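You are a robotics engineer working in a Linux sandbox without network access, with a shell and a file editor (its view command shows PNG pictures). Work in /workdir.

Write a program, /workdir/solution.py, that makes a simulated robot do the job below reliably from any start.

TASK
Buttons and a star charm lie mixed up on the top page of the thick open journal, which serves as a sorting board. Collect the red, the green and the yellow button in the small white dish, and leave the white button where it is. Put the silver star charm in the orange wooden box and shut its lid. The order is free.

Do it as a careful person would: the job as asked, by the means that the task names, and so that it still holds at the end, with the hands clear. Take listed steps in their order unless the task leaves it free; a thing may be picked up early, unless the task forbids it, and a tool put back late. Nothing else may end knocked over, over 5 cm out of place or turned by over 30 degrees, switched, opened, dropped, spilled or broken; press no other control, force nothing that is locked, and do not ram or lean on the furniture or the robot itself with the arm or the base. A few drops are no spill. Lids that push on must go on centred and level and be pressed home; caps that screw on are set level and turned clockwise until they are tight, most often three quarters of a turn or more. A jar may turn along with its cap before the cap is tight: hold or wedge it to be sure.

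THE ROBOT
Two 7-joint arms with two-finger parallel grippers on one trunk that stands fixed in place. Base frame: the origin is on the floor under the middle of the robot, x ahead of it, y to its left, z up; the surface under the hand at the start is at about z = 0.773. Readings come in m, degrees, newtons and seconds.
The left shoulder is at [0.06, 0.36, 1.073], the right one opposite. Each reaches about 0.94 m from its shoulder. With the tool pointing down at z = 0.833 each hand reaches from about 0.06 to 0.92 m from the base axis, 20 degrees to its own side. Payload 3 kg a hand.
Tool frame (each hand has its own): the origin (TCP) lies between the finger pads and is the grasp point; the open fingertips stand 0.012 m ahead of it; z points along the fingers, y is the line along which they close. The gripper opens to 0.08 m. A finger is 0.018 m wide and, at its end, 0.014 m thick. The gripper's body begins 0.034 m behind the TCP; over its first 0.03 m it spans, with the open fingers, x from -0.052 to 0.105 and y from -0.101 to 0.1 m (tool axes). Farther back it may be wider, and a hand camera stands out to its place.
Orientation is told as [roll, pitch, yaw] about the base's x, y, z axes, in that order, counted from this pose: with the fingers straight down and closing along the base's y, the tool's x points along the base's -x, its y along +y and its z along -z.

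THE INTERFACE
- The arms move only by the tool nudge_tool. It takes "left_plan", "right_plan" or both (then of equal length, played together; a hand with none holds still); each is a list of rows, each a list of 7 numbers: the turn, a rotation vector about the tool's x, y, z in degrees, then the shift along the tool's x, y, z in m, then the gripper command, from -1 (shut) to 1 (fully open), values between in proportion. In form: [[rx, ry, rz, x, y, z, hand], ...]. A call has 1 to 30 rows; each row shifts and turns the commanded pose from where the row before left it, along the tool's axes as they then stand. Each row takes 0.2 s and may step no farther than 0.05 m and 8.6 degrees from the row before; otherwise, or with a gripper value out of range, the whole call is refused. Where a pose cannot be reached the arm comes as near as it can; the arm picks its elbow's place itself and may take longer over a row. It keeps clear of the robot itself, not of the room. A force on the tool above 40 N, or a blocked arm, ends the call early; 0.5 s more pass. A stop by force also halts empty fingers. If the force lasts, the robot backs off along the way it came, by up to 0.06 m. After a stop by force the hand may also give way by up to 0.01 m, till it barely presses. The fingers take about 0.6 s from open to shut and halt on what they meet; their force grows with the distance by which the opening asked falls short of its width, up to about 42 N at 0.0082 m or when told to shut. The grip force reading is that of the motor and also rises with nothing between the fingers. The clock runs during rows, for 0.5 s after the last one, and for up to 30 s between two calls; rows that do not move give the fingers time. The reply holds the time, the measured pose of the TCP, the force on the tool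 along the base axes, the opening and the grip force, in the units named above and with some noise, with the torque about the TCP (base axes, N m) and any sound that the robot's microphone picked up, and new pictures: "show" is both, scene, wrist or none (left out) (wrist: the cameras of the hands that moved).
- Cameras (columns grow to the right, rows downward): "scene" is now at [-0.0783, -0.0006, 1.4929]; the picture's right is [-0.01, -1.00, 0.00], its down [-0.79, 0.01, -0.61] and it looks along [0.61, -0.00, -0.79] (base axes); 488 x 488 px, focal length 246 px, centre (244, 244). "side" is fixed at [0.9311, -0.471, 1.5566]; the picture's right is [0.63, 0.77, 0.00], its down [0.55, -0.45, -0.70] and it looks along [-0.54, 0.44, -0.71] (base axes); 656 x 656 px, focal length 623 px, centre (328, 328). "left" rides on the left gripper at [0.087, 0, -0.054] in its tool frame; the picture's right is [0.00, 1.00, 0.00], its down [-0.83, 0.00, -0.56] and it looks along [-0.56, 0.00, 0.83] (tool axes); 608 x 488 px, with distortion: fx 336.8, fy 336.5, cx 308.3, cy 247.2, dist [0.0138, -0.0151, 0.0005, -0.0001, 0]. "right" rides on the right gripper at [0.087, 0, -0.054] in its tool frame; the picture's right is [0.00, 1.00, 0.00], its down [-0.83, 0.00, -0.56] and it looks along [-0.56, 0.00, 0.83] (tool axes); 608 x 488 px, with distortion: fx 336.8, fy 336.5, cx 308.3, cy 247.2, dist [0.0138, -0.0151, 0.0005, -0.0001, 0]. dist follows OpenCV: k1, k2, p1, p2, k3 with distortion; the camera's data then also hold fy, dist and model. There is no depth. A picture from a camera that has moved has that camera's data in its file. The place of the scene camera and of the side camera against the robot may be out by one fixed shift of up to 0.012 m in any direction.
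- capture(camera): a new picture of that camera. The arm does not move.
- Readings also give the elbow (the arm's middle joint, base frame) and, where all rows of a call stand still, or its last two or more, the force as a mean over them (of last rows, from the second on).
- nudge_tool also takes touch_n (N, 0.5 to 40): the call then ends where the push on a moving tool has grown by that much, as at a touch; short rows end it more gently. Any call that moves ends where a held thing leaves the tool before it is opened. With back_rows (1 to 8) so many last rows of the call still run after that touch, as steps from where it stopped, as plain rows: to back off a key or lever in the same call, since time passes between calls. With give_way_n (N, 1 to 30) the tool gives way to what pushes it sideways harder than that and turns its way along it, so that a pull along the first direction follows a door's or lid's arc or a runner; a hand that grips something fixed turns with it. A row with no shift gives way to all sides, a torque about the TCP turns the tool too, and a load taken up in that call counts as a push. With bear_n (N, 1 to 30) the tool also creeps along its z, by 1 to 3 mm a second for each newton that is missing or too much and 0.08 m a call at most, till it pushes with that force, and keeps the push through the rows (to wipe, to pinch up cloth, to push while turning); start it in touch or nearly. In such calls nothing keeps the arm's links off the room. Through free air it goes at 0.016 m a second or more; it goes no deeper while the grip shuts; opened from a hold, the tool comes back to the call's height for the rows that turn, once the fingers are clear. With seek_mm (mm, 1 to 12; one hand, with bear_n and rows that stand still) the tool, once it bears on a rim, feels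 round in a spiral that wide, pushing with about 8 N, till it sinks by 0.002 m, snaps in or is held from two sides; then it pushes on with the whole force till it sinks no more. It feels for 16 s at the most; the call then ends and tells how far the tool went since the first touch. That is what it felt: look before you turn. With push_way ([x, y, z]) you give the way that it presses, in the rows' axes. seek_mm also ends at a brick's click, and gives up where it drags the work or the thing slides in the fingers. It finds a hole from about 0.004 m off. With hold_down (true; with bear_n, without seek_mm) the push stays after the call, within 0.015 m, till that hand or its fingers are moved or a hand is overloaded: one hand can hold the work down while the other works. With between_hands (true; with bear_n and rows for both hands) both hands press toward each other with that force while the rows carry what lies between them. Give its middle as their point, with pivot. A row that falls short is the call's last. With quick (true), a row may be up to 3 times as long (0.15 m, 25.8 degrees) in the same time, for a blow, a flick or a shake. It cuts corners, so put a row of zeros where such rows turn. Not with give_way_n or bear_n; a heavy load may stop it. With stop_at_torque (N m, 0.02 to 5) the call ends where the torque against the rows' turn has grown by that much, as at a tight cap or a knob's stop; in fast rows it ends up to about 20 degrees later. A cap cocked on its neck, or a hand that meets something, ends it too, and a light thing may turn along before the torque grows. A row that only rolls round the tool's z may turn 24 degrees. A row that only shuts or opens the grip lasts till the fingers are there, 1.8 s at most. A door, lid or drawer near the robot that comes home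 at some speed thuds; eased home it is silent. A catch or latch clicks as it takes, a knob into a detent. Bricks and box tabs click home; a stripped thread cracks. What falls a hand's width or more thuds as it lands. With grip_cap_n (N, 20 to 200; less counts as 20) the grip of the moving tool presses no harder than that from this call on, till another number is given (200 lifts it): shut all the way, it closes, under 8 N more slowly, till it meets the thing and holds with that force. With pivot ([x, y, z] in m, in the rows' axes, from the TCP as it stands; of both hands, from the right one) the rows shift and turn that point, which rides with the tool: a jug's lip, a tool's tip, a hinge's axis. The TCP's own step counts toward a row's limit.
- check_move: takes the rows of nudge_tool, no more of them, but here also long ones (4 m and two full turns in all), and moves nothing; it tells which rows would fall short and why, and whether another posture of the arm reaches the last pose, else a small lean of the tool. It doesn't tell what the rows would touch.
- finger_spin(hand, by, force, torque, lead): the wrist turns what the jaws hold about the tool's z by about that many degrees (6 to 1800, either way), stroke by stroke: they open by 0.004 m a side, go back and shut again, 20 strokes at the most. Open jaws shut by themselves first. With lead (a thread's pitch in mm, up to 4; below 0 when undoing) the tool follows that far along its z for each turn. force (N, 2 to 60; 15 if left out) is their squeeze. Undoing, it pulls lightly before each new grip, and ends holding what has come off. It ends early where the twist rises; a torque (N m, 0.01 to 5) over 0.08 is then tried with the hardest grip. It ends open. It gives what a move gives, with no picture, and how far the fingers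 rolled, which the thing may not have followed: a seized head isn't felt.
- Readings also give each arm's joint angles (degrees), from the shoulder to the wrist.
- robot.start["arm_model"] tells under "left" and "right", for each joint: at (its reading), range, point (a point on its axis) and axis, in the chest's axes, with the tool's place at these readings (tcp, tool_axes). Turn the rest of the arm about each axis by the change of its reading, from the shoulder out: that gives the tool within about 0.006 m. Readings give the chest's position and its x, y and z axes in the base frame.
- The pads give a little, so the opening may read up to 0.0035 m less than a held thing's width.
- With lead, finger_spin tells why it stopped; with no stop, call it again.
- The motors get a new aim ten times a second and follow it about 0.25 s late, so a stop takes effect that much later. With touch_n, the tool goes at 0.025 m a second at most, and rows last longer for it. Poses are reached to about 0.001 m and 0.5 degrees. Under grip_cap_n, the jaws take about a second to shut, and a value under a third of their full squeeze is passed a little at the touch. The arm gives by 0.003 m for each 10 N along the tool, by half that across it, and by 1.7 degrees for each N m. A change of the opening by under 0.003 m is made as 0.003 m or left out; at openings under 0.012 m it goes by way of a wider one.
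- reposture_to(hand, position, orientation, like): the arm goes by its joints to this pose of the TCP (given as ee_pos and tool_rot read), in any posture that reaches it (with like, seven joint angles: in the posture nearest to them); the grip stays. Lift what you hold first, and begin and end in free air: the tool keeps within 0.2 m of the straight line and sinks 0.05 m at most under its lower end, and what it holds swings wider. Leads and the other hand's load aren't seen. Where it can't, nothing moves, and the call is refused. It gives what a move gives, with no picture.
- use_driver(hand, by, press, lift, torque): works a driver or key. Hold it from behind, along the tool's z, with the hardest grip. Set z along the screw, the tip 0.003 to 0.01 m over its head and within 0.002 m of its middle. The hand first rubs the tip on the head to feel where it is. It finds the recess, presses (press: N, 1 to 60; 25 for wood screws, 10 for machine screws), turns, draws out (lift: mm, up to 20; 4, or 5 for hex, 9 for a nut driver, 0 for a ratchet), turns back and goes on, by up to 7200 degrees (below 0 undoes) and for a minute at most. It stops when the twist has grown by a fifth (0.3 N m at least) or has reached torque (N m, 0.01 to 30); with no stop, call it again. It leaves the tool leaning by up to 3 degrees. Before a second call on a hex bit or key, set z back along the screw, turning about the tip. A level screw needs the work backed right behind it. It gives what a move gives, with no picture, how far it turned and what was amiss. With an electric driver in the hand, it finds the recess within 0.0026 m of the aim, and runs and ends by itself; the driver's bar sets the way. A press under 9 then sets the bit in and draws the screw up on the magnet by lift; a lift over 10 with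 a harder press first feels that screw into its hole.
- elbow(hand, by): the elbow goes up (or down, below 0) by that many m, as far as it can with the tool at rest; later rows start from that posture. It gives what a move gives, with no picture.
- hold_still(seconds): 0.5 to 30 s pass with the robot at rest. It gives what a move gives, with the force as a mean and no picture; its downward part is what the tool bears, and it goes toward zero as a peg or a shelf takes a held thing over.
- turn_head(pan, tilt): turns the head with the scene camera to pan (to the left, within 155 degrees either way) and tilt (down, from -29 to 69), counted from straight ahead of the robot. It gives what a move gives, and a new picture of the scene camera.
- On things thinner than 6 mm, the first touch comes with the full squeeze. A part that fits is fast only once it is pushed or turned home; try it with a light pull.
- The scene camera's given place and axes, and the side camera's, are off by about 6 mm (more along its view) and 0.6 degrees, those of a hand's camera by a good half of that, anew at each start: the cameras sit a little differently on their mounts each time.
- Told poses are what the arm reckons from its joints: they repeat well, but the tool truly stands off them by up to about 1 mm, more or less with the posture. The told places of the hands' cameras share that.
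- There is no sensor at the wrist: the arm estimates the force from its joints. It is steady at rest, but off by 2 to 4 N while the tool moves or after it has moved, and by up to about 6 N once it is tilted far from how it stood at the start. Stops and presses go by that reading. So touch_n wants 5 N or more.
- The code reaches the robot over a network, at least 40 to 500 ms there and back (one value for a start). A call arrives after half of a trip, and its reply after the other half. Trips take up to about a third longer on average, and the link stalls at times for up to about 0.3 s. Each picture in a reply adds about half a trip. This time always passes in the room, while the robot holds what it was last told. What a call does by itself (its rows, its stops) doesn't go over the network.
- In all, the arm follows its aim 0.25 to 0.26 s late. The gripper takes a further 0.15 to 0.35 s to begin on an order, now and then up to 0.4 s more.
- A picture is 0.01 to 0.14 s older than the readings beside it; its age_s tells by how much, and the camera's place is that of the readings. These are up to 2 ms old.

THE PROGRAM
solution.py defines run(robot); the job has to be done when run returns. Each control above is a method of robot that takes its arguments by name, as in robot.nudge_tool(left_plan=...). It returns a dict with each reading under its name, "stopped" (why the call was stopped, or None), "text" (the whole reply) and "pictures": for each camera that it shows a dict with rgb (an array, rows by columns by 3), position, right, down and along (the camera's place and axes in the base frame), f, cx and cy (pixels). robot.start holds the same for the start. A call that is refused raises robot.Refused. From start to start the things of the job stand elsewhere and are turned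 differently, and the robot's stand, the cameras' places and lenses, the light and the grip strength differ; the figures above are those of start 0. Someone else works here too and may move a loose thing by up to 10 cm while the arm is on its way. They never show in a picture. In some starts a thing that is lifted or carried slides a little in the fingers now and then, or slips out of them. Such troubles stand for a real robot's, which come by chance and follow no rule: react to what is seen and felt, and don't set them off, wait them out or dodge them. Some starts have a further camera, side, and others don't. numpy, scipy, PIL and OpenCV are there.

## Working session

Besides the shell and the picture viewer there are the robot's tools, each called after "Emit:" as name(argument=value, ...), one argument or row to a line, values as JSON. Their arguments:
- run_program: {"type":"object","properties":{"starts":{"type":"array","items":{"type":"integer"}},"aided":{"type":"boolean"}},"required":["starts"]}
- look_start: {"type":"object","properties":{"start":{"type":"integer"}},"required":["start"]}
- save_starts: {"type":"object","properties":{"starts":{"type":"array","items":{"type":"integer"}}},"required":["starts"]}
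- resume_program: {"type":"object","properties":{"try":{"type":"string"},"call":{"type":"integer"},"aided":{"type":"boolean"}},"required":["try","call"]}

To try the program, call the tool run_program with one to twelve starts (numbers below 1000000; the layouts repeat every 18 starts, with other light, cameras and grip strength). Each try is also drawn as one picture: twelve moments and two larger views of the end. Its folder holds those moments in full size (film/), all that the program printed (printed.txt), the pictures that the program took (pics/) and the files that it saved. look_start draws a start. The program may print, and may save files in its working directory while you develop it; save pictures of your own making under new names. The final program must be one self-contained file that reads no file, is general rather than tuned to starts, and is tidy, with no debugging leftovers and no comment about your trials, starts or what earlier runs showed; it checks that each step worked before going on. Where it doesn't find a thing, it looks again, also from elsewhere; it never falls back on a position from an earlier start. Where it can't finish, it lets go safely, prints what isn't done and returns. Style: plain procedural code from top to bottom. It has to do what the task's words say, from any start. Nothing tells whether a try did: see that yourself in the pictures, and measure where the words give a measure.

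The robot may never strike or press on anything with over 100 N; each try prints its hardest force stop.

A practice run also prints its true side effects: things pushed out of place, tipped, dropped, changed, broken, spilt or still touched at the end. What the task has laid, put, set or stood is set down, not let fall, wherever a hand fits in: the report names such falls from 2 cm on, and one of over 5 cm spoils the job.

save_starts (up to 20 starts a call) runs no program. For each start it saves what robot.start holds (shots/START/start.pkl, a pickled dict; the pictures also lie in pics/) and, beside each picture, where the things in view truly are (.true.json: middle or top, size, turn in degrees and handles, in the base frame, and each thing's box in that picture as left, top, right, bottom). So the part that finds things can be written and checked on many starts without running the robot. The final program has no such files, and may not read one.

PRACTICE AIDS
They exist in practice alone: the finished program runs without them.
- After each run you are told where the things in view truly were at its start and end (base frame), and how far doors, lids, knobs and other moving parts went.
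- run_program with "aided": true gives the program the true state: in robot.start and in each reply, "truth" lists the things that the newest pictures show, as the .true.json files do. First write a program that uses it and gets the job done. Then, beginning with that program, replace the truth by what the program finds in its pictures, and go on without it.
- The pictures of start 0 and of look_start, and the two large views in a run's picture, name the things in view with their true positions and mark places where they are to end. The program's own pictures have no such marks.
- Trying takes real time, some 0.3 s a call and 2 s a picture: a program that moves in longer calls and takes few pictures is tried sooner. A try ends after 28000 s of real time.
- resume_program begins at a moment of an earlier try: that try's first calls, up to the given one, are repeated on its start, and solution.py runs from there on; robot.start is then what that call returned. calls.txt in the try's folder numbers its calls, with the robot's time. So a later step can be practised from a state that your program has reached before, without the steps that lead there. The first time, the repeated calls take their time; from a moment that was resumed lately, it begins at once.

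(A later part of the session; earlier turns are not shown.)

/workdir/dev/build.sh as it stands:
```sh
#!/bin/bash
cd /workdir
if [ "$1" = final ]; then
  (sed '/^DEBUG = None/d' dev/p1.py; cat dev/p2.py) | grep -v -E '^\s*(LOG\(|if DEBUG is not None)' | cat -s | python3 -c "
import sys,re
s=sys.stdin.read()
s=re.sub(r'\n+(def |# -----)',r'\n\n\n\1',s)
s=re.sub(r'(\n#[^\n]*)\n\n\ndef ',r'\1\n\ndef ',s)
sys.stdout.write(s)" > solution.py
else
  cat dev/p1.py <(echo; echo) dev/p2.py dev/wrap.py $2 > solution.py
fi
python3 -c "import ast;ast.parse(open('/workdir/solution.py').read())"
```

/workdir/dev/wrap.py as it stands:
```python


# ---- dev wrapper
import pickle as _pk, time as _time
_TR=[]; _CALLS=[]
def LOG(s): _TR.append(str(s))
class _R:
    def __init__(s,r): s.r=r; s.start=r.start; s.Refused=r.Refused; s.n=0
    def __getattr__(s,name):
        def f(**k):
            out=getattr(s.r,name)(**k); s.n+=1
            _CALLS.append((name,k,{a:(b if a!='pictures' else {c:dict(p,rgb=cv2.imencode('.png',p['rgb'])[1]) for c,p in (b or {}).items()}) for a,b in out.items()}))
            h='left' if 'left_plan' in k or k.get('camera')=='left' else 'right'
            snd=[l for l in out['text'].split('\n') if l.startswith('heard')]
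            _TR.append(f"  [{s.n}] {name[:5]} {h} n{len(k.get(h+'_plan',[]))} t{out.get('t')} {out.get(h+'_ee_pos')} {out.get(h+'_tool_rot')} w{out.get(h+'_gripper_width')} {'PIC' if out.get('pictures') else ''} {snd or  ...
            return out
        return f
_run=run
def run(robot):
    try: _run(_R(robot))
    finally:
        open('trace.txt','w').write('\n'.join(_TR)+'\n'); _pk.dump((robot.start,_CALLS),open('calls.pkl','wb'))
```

```bash
cd /workdir && wc -l dev/*.py dev/build.sh && cat dev/p1.py
```

```text
   10 dev/all.py
   33 dev/ba.py
   65 dev/cal.py
   26 dev/col.py
   51 dev/e1.py
   46 dev/e2.py
   49 dev/explib.py
   20 dev/geo.py
   14 dev/mont.py
  538 dev/p1.py
  641 dev/p2.py
   19 dev/tb.py
   29 dev/ts.py
   28 dev/tv.py
   22 dev/wrap.py
   13 dev/build.sh
 1604 total
"""Sort three buttons into the dish, put the silver star into the box and shut the box."""
import math

import cv2
import numpy as np
from scipy.ndimage import map_coordinates
from scipy.optimize import minimize
from scipy.spatial.transform import Rotation

# Sizes in metres, angles in degrees.
TABLE_Z = 0.76
WORK_AREA = ((0.18, 0.98), (-0.70, 0.70))
PILE_HEIGHT = 0.07            # small things may lie up to this far above the table
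BUTTON_RADIUS, BUTTON_HEIGHT = 0.0108, 0.004
STAR_RADIUS, STAR_NOTCH, STAR_HEIGHT = 0.0119, 0.0055, 0.003
DISH_RADIUS, DISH_HEIGHT, DISH_FLOOR = 0.050, 0.0255, 0.004
BOX_LENGTH, BOX_DEPTH, BOX_HEIGHT, BOX_FLOOR = 0.100, 0.070, 0.028, 0.004
LID_THICKNESS, LID_OPEN = 0.006, 110.0

# Lowest hue, highest hue and least saturation.
COLOURS = {
    "red": (-20, 12, 0.42),
    "green": (85, 150, 0.25),
    "yellow": (41, 68, 0.48),
    "orange": (15, 42, 0.61),
}

UP = np.array([0.0, 0.0, 1.0])
TOOL_DOWN = np.diag([-1.0, 1.0, -1.0])
LEVEL = np.zeros(3)           # no lean
FINGERTIP = 0.012             # how far the fingertips stand ahead of the TCP
FULL_OPENING = 0.08
OPENING = 0.036               # leaves room on both sides of a button or the star
HIGH_Z = TABLE_Z + 0.22       # the TCP is above everything that stands on the table
HANDS = ("left", "right")
BUTTONS = ("red", "green", "yellow")
ATTEMPTS = 7


# ---------------------------------------------------------------- cameras

def heading(degrees):
    """Level unit vector(s) in the given direction."""
    a = np.radians(degrees)
    return np.stack([np.cos(a), np.sin(a), np.zeros_like(a)], -1)


def wrap(degrees, period=360.0):
    return (degrees + period / 2) % period - period / 2


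def apart(a, b):
    """Level distance between two points."""
    return math.hypot(a[0] - b[0], a[1] - b[1])


def in_work_area(points):
    (x0, x1), (y0, y1) = WORK_AREA
    x, y = points[..., 0], points[..., 1]
    return (x > x0) & (x < x1) & (y > y0) & (y < y1)


def tool_pose(reading, hand):
    turn = Rotation.from_euler("xyz", reading[hand + "_tool_rot"], degrees=True)
    return np.array(reading[hand + "_ee_pos"], float), turn.as_matrix() @ TOOL_DOWN


def white_balance(picture):
    """Gains that make the commonest pale colour of a picture neutral."""
    rgb = cv2.GaussianBlur(np.asarray(picture["rgb"], np.float32)[..., :3], (0, 0), 2)[::4, ::4].reshape(-1, 3)
    tint = np.log(rgb[(rgb.min(1) > 90) & (rgb.max(1) < 250)])
    tint -= tint.mean(1, keepdims=True)
    cast = np.zeros(3)
    for radius in (0.14, 0.10, 0.07, 0.05, 0.04):
        near = np.linalg.norm(tint - cast, axis=1) < radius
        if near.sum() > 200:
            cast = np.median(tint[near], axis=0)
    return np.exp(-cast).astype(np.float32)


def make_view(picture, gains):
    """A picture with its camera model and the images that the finders work on."""
    rgb = np.asarray(picture["rgb"], np.float32)[..., :3] * gains
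    hsv = cv2.cvtColor(cv2.GaussianBlur(rgb, (0, 0), 0.7) / 255, cv2.COLOR_RGB2HSV)
    hsv[..., 0] = (hsv[..., 0] + 60) % 360 - 60
    f = picture["f"]
    return {
        "log": np.log(rgb + 25),
        "tint": (rgb - rgb.mean(2, keepdims=True)) / 255,
        "hsv": hsv,
        "free": np.ones(rgb.shape[:2], np.uint8),
        "pos": np.array(picture["position"], float),
        "axes": np.array([picture["right"], picture["down"], picture["along"]], float),
        "lens": np.array([[f, 0, picture["cx"]], [0, picture.get("fy", f), picture["cy"]], [0, 0, 1]]),
        "dist": np.array(picture.get("dist", np.zeros(5)), float),
    }


def project(view, points):
    """Pixels of points given in the base frame."""
    c = (points - view["pos"]) @ view["axes"].T
    depth = np.maximum(c[..., 2], 1e-3)
    x, y = np.clip(c[..., 0] / depth, -4, 4), np.clip(c[..., 1] / depth, -4, 4)
    k1, k2, p1, p2, k3 = view["dist"]
    r2 = np.minimum(x * x + y * y, 2.0)
    grow = 1 + r2 * (k1 + r2 * (k2 + r2 * k3))
    bent = np.stack([x * grow + 2 * p1 * x * y + p2 * (r2 + 2 * x * x),
                     y * grow + 2 * p2 * x * y + p1 * (r2 + 2 * y * y)], -1)
    return bent * view["lens"].diagonal()[:2] + view["lens"][:2, 2]


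def on_level(view, pixels, z):
    """Where the rays through these pixels meet the level z."""
    flat = cv2.undistortPoints(np.array(pixels, float).reshape(-1, 1, 2), view["lens"], view["dist"])[:, 0]
    rays = np.c_[flat, np.ones(len(flat))] @ view["axes"]
    return view["pos"] + rays * ((z - view["pos"][2]) / np.minimum(rays[:, 2:], -1e-3))


def sample(image, pixels):
    at = [pixels[..., 1], pixels[..., 0]]
    if image.ndim == 2:
        return map_coordinates(image, at, order=1, mode="nearest")
    return np.stack([map_coordinates(image[..., k], at, order=1, mode="nearest") for k in range(3)], -1)


def is_free(view, pixels):
    """Which pixels lie in the picture and are not covered by the fingers."""
    return map_coordinates(view["free"], [pixels[..., 1], pixels[..., 0]], order=0) > 0


def colour_mask(hsv, colour):
    low, high, saturation = COLOURS[colour]
    return (hsv[..., 0] > low) & (hsv[..., 0] < high) & (hsv[..., 1] > saturation) & (hsv[..., 2] > 0.1)


def fill_hull(mask, pixels, value=1):
    hull = cv2.convexHull(np.round(pixels * 16).astype(np.int32))
    cv2.fillConvexPoly(mask, hull, value, shift=4)


def corners(xs, ys, zs):
    return np.array([[x, y, z] for x in xs for y in ys for z in zs], float)


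def disc(centre, radius):
    """Points spread evenly over a level disc."""
    k = np.arange(80) + 0.5
    return centre + heading(k * 137.5) * (radius * np.sqrt(k / 80))[:, None]


# ---------------------------------------------------------------- fitting outlines

def edge_points(start, end, count):
    """Points along a straight edge, each with a neighbour that gives the edge's direction."""
    at = start + (end - start) * ((np.arange(count) + 0.5) / count)[:, None]
    return np.stack([at, at + (end - start) * 0.01], 1)


def across(view, edges):
    """Pixels of edge points, and the unit normals there."""
    pixels = project(view, edges)
    along = pixels[:, 1] - pixels[:, 0]
    along /= np.linalg.norm(along, axis=1, keepdims=True) + 1e-12
    return pixels[:, 0], np.stack([-along[:, 1], along[:, 0]], 1)


def edge_score(view, image, edges, gap, contrast):
    """How clearly the image steps across the edges (0 to 1); in a one-channel image it has to fall."""
    pixels, normals = across(view, edges)
    sides = sample(image, np.stack([pixels - gap * normals, pixels + gap * normals]))
    step = sides[0] - sides[1]
    if step.ndim == 2:
        step = np.linalg.norm(step, axis=1)
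    return float(np.mean(step / (np.abs(step) + contrast)))


def climb(score, guess, steps):
    """The nearest maximum of score, searched in about the given steps."""
    n = len(guess)
    result = minimize(lambda u: -score(guess + u * steps), np.zeros(n), method="Nelder-Mead",
                      options={"initial_simplex": np.r_[np.zeros((1, n)), np.eye(n)],
                               "xatol": 0.02, "fatol": 1e-4, "maxfev": 300})
    return guess + result.x * steps, -result.fun


def fit_outline(view, image, outline, guess, gaps, contrast, turns=0):
    """Lay outline(pose, seen_as) on the image's edges, coarse to fine. A pose is x, y, z and some angles.

    Gives the pose, its score and the share of the outline that is in sight.
    """
    pose, score, share = np.array(guess, float), 0.0, 0.0
    for gap in gaps:
        start = pose.copy()
        seen = is_free(view, project(view, outline(start, start)[:, 0]))
        share = float(seen.mean())
        if share < 0.3:
            return pose, 0.0, share
        smooth = cv2.GaussianBlur(image, (0, 0), 0.7 * gap)
        ray = start[:3] - view["pos"]
        pixel = np.linalg.norm(ray) / view["lens"][0, 0]
        # The third step runs along the line of sight, so that it changes only the apparent size.
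        ways = np.eye(3 + turns)
        ways[2, :3] = ray / np.linalg.norm(ray)
        steps = np.array([pixel, pixel, 4 * pixel] + [1.5] * turns) * gap
        shift, score = climb(
            lambda u: edge_score(view, smooth, outline(start + u @ ways, start)[seen], gap, contrast),
            np.zeros(3 + turns), steps)
        pose = start + shift @ ways
    return pose, score, share


def outline_match(view, edges):
    """For each edge point, how well the picture's edge runs along it: about 0 by chance, 1 at best."""
    pixels, normals = across(view, edges)
    smooth = cv2.GaussianBlur(view["log"], (0, 0), 0.9)
    over, along = (((sample(smooth, pixels + way) - sample(smooth, pixels - way)) ** 2).sum(1)
                   for way in (normals, normals[:, ::-1] * [1, -1]))
    return (over - along) / (over + along + 0.03 ** 2) * is_free(view, pixels)


def circle_edges(centre, radius, count=60):
    angles = np.arange(count) * 360.0 / count
    return centre + radius * np.stack([heading(angles), heading(angles + 0.5)], 1)


def top_view(view, z, cell, reach):
    """The picture as seen from straight above on level z: points, and the doubled-angle edge field."""
    (x0, x1), (y0, y1) = WORK_AREA
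    x, y = view["pos"][:2]
    grid = np.mgrid[max(x0, x - reach):min(x1, x + reach):cell, max(y0, y - reach):min(y1, y + reach):cell]
    points = np.stack([grid[0], grid[1], np.full(grid[0].shape, z)], -1)
    pixels = project(view, points).astype(np.float32)
    blur = max(0.6, 0.4 * cell * view["lens"][0, 0] / (view["pos"][2] - z))
    image = cv2.remap(cv2.GaussianBlur(view["log"], (0, 0), blur), pixels, None, cv2.INTER_LINEAR)
    free = cv2.erode(cv2.remap(view["free"], pixels, None, cv2.INTER_NEAREST), np.ones((3, 3), np.uint8))
    gx, gy = cv2.Sobel(image, -1, 0, 1) / 8, cv2.Sobel(image, -1, 1, 0) / 8
    weight = free / ((gx * gx + gy * gy).sum(2) + 0.02 ** 2)
    return points, ((gx * gx - gy * gy).sum(2) * weight, 2 * (gx * gy).sum(2) * weight)


def match_outline(field, edges, cell):
    """For every cell of a top view, how well the edges there run along this outline."""
    half = int(np.abs(edges[..., :2]).max() / cell) + 2
    rows, cols = (np.round(edges[:, 0, :2] / cell).astype(int) + half).T
    along = edges[:, 1] - edges[:, 0]
    doubled = 2 * np.arctan2(along[:, 1], along[:, 0])
    total = 0
    for part, value in zip(field, (-np.cos(doubled), -np.sin(doubled))):
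        kernel = np.zeros((2 * half + 1, 2 * half + 1), np.float32)
        np.add.at(kernel, (rows, cols), value / len(edges))
        total = total + cv2.filter2D(part.astype(np.float32), -1, kernel, borderType=cv2.BORDER_CONSTANT)
    return total


def peaks(scores, least, count):
    """Indices of the highest local maxima."""
    tops = np.argwhere((scores > least) & (scores >= cv2.dilate(scores, np.ones((13, 13), np.uint8))))
    return sorted(map(tuple, tops), key=lambda at: -scores[at])[:count]


# ---------------------------------------------------------------- the hands' cameras

def pad_edges(width):
    """Outline of the two dark finger pads as the hand's camera sees them, in the tool frame."""
    near, far, tip, root, thick, thin = 0.0091, -0.0075, 0.0088, -0.0067, 0.00937, 0.00794
    lines = [((near, thick - 0.001, tip), (near, 0.001, tip), 6),
             ((near, thick, root + 0.002), (near, thick, tip - 0.001), 10),
             ((far + 0.002, thin, root), (near - 0.003, thin, root), 8),
             ((far, 0.002, root), (far, thin - 0.001, root), 6)]
    pad = np.concatenate([edge_points(np.array(a), np.array(b), n) for a, b, n in lines]) + [0, width / 2, 0]
    return np.concatenate([pad, (pad * [1, -1, 1])[:, ::-1]])


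def corrected(view, error):
    """The view with its camera shifted along its own axes and rolled about its line of sight."""
    roll = Rotation.from_euler("z", error[3], degrees=True).as_matrix()
    return dict(view, pos=view["pos"] + error[:3] @ view["axes"], axes=roll @ view["axes"])


def mount_error(reading, hand):
    """How far the hand's camera sits off its told place, from where it sees the pads; and a score."""
    view = make_view(reading["pictures"][hand], 1.0)
    position, axes = tool_pose(reading, hand)
    edges = position + pad_edges(reading[hand + "_gripper_width"]) @ axes.T
    dark = -view["log"].mean(2)
    smooth = cv2.GaussianBlur(dark, (0, 0), 1.5)
    shifts = np.mgrid[-44:45:2, -44:45:2].reshape(2, -1).T
    depth = (edges[:, 0].mean(0) - view["pos"]) @ view["axes"][2]
    best, error = -1.0, None
    for nearer in np.arange(-0.015, 0.016, 0.0015):
        pixels, normals = across(corrected(view, np.array([0, 0, nearer, 0])), edges)
        at = pixels + shifts[:, None]
        scores = np.minimum(sample(smooth, at - 2 * normals) - sample(smooth, at + 2 * normals), 0.4).mean(1)
        if scores.max() > best:
            best = scores.max()
            error = np.r_[-shifts[scores.argmax()] * (depth - nearer) / view["lens"][0, 0], nearer, 0]
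    brightness = -cv2.GaussianBlur(np.exp(view["log"]).mean(2), (0, 0), 0.8)
    for _ in range(2):
        error, score = climb(lambda e: edge_score(corrected(view, e), brightness, edges, 1.0, 30),
                             error, np.array([0.0004, 0.0004, 0.001, 0.3]))
    return error, score


def hand_view(reading, hand, error, gains):
    """The corrected view of a hand's camera, with the fingers masked."""
    view = corrected(make_view(reading["pictures"][hand], gains), error)
    position, axes = tool_pose(reading, hand)
    half = reading[hand + "_gripper_width"] / 2
    pad = corners((-0.0085, 0.010), (half - 0.001, half + 0.015), (-0.008, 0.0095))
    shank = np.r_[corners((-0.010, 0.011), (half + 0.006, half + 0.018), (-0.006,)),
                  corners((-0.012, 0.013), (half + 0.004, half + 0.029), (-0.040,))]
    for part in (pad, shank):
        for side in (1, -1):
            fill_hull(view["free"], project(view, position + (part * [1, side, 1]) @ axes.T), 0)
    return view


# ---------------------------------------------------------------- finding things
# Each finder gives a list of poses, best first. A pose begins with the middle of the thing's underside.

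def lies_low(pose, slack):
    return in_work_area(pose) and TABLE_Z - slack < pose[2] < TABLE_Z + PILE_HEIGHT + slack


def button_edges(view, pose):
    """A button's silhouette: its upper rim on the far side, its lower rim on the near side."""
    pixel = np.linalg.norm(pose[:3] - view["pos"]) / view["lens"][0, 0]
    edges = circle_edges(pose[:3], BUTTON_RADIUS - pixel, 40)     # the colour fades a pixel short of the rim
    away = (pose[:3] - view["pos"]) * [1, 1, 0]
    far = (edges - pose[:3]) @ away / (BUTTON_RADIUS * np.linalg.norm(away) + 1e-9)
    edges[..., 2] += BUTTON_HEIGHT * (0.5 + 0.3 * np.tanh(4 * far))
    return edges


def find_buttons(view, colour):
    mask = (colour_mask(view["hsv"], colour) & (view["free"] > 0)).astype(np.uint8)
    mask = cv2.morphologyEx(mask, cv2.MORPH_CLOSE, np.ones((3, 3), np.uint8))
    found = []
    for blob in cv2.findContours(mask, cv2.RETR_EXTERNAL, cv2.CHAIN_APPROX_NONE)[0]:
        if len(blob) < 14:
            continue
        rim = on_level(view, cv2.convexHull(blob), TABLE_Z)
        middle, radius = cv2.minEnclosingCircle((rim[:, :2] * 1000).astype(np.float32))
        radius /= 1000
        if not 0.7 < radius / BUTTON_RADIUS < 3.5 or cv2.contourArea(rim[:, :2].astype(np.float32)) < 1.2 * radius ** 2:
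            continue
        ray = np.r_[np.array(middle) / 1000, TABLE_Z] - view["pos"]
        guess = view["pos"] + ray * (BUTTON_RADIUS / radius) - UP * BUTTON_HEIGHT / 2
        slack = 0.25 * np.linalg.norm(ray)
        if not lies_low(guess, slack):
            continue
        gaps = (2.5, 1.2) if len(blob) > 80 else (1.2, 1.0)
        pose, score, share = fit_outline(view, view["tint"], lambda p, _: button_edges(view, p), guess, gaps, 0.1)
        middle = pose + UP * BUTTON_HEIGHT / 2
        inside, around = project(view, disc(middle, 0.0095)), project(view, circle_edges(middle, 0.0155)[:, 0])
        filled = sample(mask, np.round(inside[is_free(view, inside)])).sum() / max(is_free(view, inside).sum(), 1)
        spilt = sample(mask, np.round(around)).mean()
        if DEBUG is not None: DEBUG.append((pose, score, filled, spilt, share))
        if share > 0.5 and score > 0.25 and filled > 0.25 and spilt < 0.15 and lies_low(pose, slack / 2):
            found.append((score + filled, pose))
    return [pose for _, pose in sorted(found, key=lambda item: -item[0])]


def star_edges(pose, eye=None):
    """A star's upper edges, and the lower edges of those of its sides that face the eye."""
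    radii = np.where(np.arange(11) % 2, STAR_NOTCH, STAR_RADIUS)
    points = heading(pose[3] + 36.0 * np.arange(11)) * radii[:, None]
    at = points[:-1, None] + (points[1:] - points[:-1])[:, None] * np.linspace(0.12, 0.88, 6)[:, None]
    edges = np.stack([at, at + 0.01 * (points[1:] - points[:-1])[:, None]], 2) + pose[:3]
    upper = edges.reshape(-1, 2, 3) + UP * STAR_HEIGHT
    return upper if eye is None else np.r_[upper, edges[eye].reshape(-1, 2, 3)]


def star_sides_facing(view, pose):
    sides = star_edges(pose)[::6]
    outward = np.cross(sides[:, 1] - sides[:, 0], UP)
    toward = view["pos"] - pose[:3]
    return outward @ toward > 0.25 * np.linalg.norm(outward, axis=1) * np.linalg.norm(toward)


def fit_star(view, guess):
    return fit_outline(view, view["log"], lambda p, s: star_edges(p, star_sides_facing(view, s)),
                       guess, (1.5, 1.0), 0.15, turns=1)


def star_score(view, pose):
    """How much this looks like the silver star: all ten edges, and an even face without colour."""
    top = pose[:3] + UP * STAR_HEIGHT
    face = project(view, np.r_[disc(top, 0.0045), top + 0.007 * heading(pose[3] + 72.0 * np.arange(5)).repeat(8, 0)])
    hue, saturation, value = sample(view["hsv"], face).T
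    ground = sample(view["hsv"], project(view, circle_edges(top, 0.0135)[:, 0]))
    on_blue = np.mean((ground[:, 0] > 190) & (ground[:, 0] < 260) & (ground[:, 1] > 0.25)) > 0.6
    printed = on_blue and 20 < np.median(hue) < 80 and np.median(saturation) > 0.06
    sides = np.sort(outline_match(view, star_edges(pose)).reshape(10, -1).mean(1))
    uneven = np.std(np.log(value + 0.1))
    if DEBUG is not None: DEBUG.append((pose, (sides.mean() + sides[:4].mean()) / 2 - 2 * uneven, np.median(saturation), uneven, printed))
    if printed or np.median(saturation) > 0.27:
        return 0.0
    return (sides.mean() + sides[:4].mean()) / 2 - 2 * uneven


def find_stars(view):
    """Silver stars; the fourth number of a pose is the direction of one point."""
    cell, guesses = 0.0008, []
    for z in TABLE_Z + np.linspace(0.005, PILE_HEIGHT - 0.005, 4):
        if view["pos"][2] - z < 0.04:
            continue
        points, field = top_view(view, z, cell, min(0.3, 1.8 * (view["pos"][2] - z)))
        if min(points.shape[:2]) < 40:
            continue
        turns = np.arange(0.0, 72.0, 8.0)
        scores = np.array([match_outline(field, star_edges(np.array([0, 0, 0, turn])), cell) for turn in turns])
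        for at in peaks(scores.max(0), 0.3, 5):
            best = scores[:, at[0], at[1]]
            guesses.append((best.max(), np.r_[points[at] - UP * STAR_HEIGHT, turns[best.argmax()]]))
    found, tried = [], []
    for _, guess in sorted(guesses, key=lambda item: -item[0]):
        pixel = project(view, guess[:3])
        if len(tried) >= 8 or any(np.linalg.norm(pixel - other) < 8 for other in tried):
            continue
        tried.append(pixel)
        pose, _, share = fit_star(view, guess)
        score = star_score(view, pose)
        if share > 0.6 and score > 0.45 and lies_low(pose, 0.03):
            found.append((score, pose))
    return [pose for _, pose in sorted(found, key=lambda item: -item[0])]


def find_dishes(view):
    cell = 0.002
    points, field = top_view(view, TABLE_Z + DISH_HEIGHT, cell, 1.0)
    scores = match_outline(field, circle_edges(np.zeros(3), DISH_RADIUS, 160), cell)
    found = []
    for at in peaks(scores, 0.25, 6):
        pose, _, share = fit_outline(view, view["log"], lambda p, _: circle_edges(p + UP * DISH_HEIGHT, DISH_RADIUS),
                                     points[at] - UP * DISH_HEIGHT, (2.0, 1.0), 0.2)
        rim = pose + UP * DISH_HEIGHT
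        wall = project(view, circle_edges(rim, 0.8 * DISH_RADIUS)[:, 0])
        pale = np.mean(sample(view["hsv"], wall)[:, 1][is_free(view, wall)] < 0.22) if is_free(view, wall).any() else 0
        score = outline_match(view, circle_edges(rim, DISH_RADIUS)).mean() / max(share, 0.3)
        slack = 0.08 * np.linalg.norm(rim - view["pos"])
        if DEBUG is not None: DEBUG.append((pose, score, pale, share))
        if share > 0.5 and score > 0.84 and pale > 0.7 and -slack < pose[2] - TABLE_Z < slack + 0.015:
            found.append((score * share, pose))
    return [pose for _, pose in sorted(found, key=lambda item: -item[0])]


def box_axes(pose):
    """Rows: from the box's front to its hinge, along the hinge, up."""
    return np.array([heading(pose[3]), heading(pose[3] + 90), UP])


def box_parts(pose):
    """Corners of the body and of the lid. A box's pose: x, y, z, direction of the hinge's side, lid angle."""
    ends = (-BOX_LENGTH / 2, BOX_LENGTH / 2)
    body = corners((-BOX_DEPTH / 2, BOX_DEPTH / 2), ends, (0, BOX_HEIGHT))
    c, s = math.cos(math.radians(pose[4])), math.sin(math.radians(pose[4]))
    lid = corners((-BOX_DEPTH, 0), ends, (0, LID_THICKNESS)) @ np.array([[c, 0, -s], [0, 1, 0], [s, 0, c]])
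    return pose[:3] + np.array([body, lid + [BOX_DEPTH / 2, 0, BOX_HEIGHT]]) @ box_axes(pose)


def box_mask(view, pose):
    mask = np.zeros_like(view["free"])
    for part in box_parts(pose):
        fill_hull(mask, project(view, part))
    return mask


def box_edges(pose):
    first, second = np.array([(i, i + k) for k in (1, 2, 4) for i in range(8) if not i & k]).T
    parts = box_parts(pose)
    start, run = parts[:, first, None], (parts[:, second] - parts[:, first])[:, :, None]
    at = start + run * np.linspace(0.1, 0.9, 9)[:, None]
    return np.stack([at, at + 0.01 * run], 3).reshape(-1, 2, 3)


def box_silhouette(view):
    """An outline for fit_outline: those edges of the box that lie on its silhouette."""
    chosen = {}

    def outline(pose, seen_as):
        if seen_as.tobytes() not in chosen:
            pixels, normals = across(view, box_edges(seen_as))
            hulls = [cv2.convexHull(project(view, part).astype(np.float32)) for part in box_parts(seen_as)]
            chosen[seen_as.tobytes()] = [
                np.array([all(cv2.pointPolygonTest(hull, tuple(map(float, p)), False) < 0 for hull in hulls)
                          for p in pixels + side * 0.3 * normals]) for side in (1, -1)]
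        ahead, behind = chosen[seen_as.tobytes()]
        edges = box_edges(pose)
        return np.r_[edges[ahead], edges[behind][:, ::-1]]
    return outline


def box_overlap(view, orange, pose):
    """Overlap over union of the box's silhouette and an orange patch."""
    mask = (box_mask(view, pose) & view["free"]) > 0
    return (mask & orange).sum() / max((mask | orange).sum(), 1)


def find_boxes(view, lid=LID_OPEN):
    mask = (colour_mask(view["hsv"], "orange") & (view["free"] > 0)).astype(np.uint8)
    mask = cv2.morphologyEx(mask, cv2.MORPH_CLOSE, np.ones((7, 7), np.uint8))
    found = []
    for blob in cv2.findContours(mask, cv2.RETR_EXTERNAL, cv2.CHAIN_APPROX_SIMPLE)[0]:
        ground = on_level(view, blob, TABLE_Z + BOX_HEIGHT)
        if not 0.0035 < cv2.contourArea(ground[:, :2].astype(np.float32)) < 0.08 or not in_work_area(ground.mean(0)):
            continue
        orange = cv2.drawContours(np.zeros_like(mask), [blob], -1, 1, -1) & view["free"] > 0
        middle = np.argwhere(orange).mean(0)[::-1]
        guesses = []
        for turn in range(0, 360, 10):
            pose = np.r_[on_level(view, middle, TABLE_Z + BOX_HEIGHT)[0, :2], TABLE_Z, turn, lid]
            for _ in range(3):
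                drawn = cv2.moments(box_mask(view, pose) & view["free"], True)
                if drawn["m00"] > 0:
                    ends = on_level(view, [middle, (drawn["m10"] / drawn["m00"], drawn["m01"] / drawn["m00"])],
                                    TABLE_Z + 1.5 * BOX_HEIGHT)
                    pose[:3] += ends[0] - ends[1]
            guesses.append((box_overlap(view, orange, pose), pose))
        tried = []
        for _, guess in sorted(guesses, key=lambda item: -item[0]):
            if len(tried) == 3 or any(abs(wrap(guess[3] - turn)) < 35 for turn in tried):
                continue
            tried.append(guess[3])
            silhouette = box_silhouette(view)
            pose, score, share = fit_outline(
                view, view["hsv"][..., 1], lambda p, s: silhouette(np.r_[p, lid], np.r_[s, lid]),
                guess[:4], (5.0, 2.5, 1.2), 0.1, turns=1)
            pose = np.r_[pose, lid]
            overlap = box_overlap(view, orange, pose)
            if DEBUG is not None: DEBUG.append((pose, score, overlap, share))
            slack = 0.08 * np.linalg.norm(pose[:3] - view["pos"])
            if share > 0.5 and score > 0.5 and overlap > 0.7 and -slack < pose[2] - TABLE_Z < slack + 0.015:
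                found.append((score + overlap, pose))
    return [pose for _, pose in sorted(found, key=lambda item: -item[0])]


DEBUG = None
```

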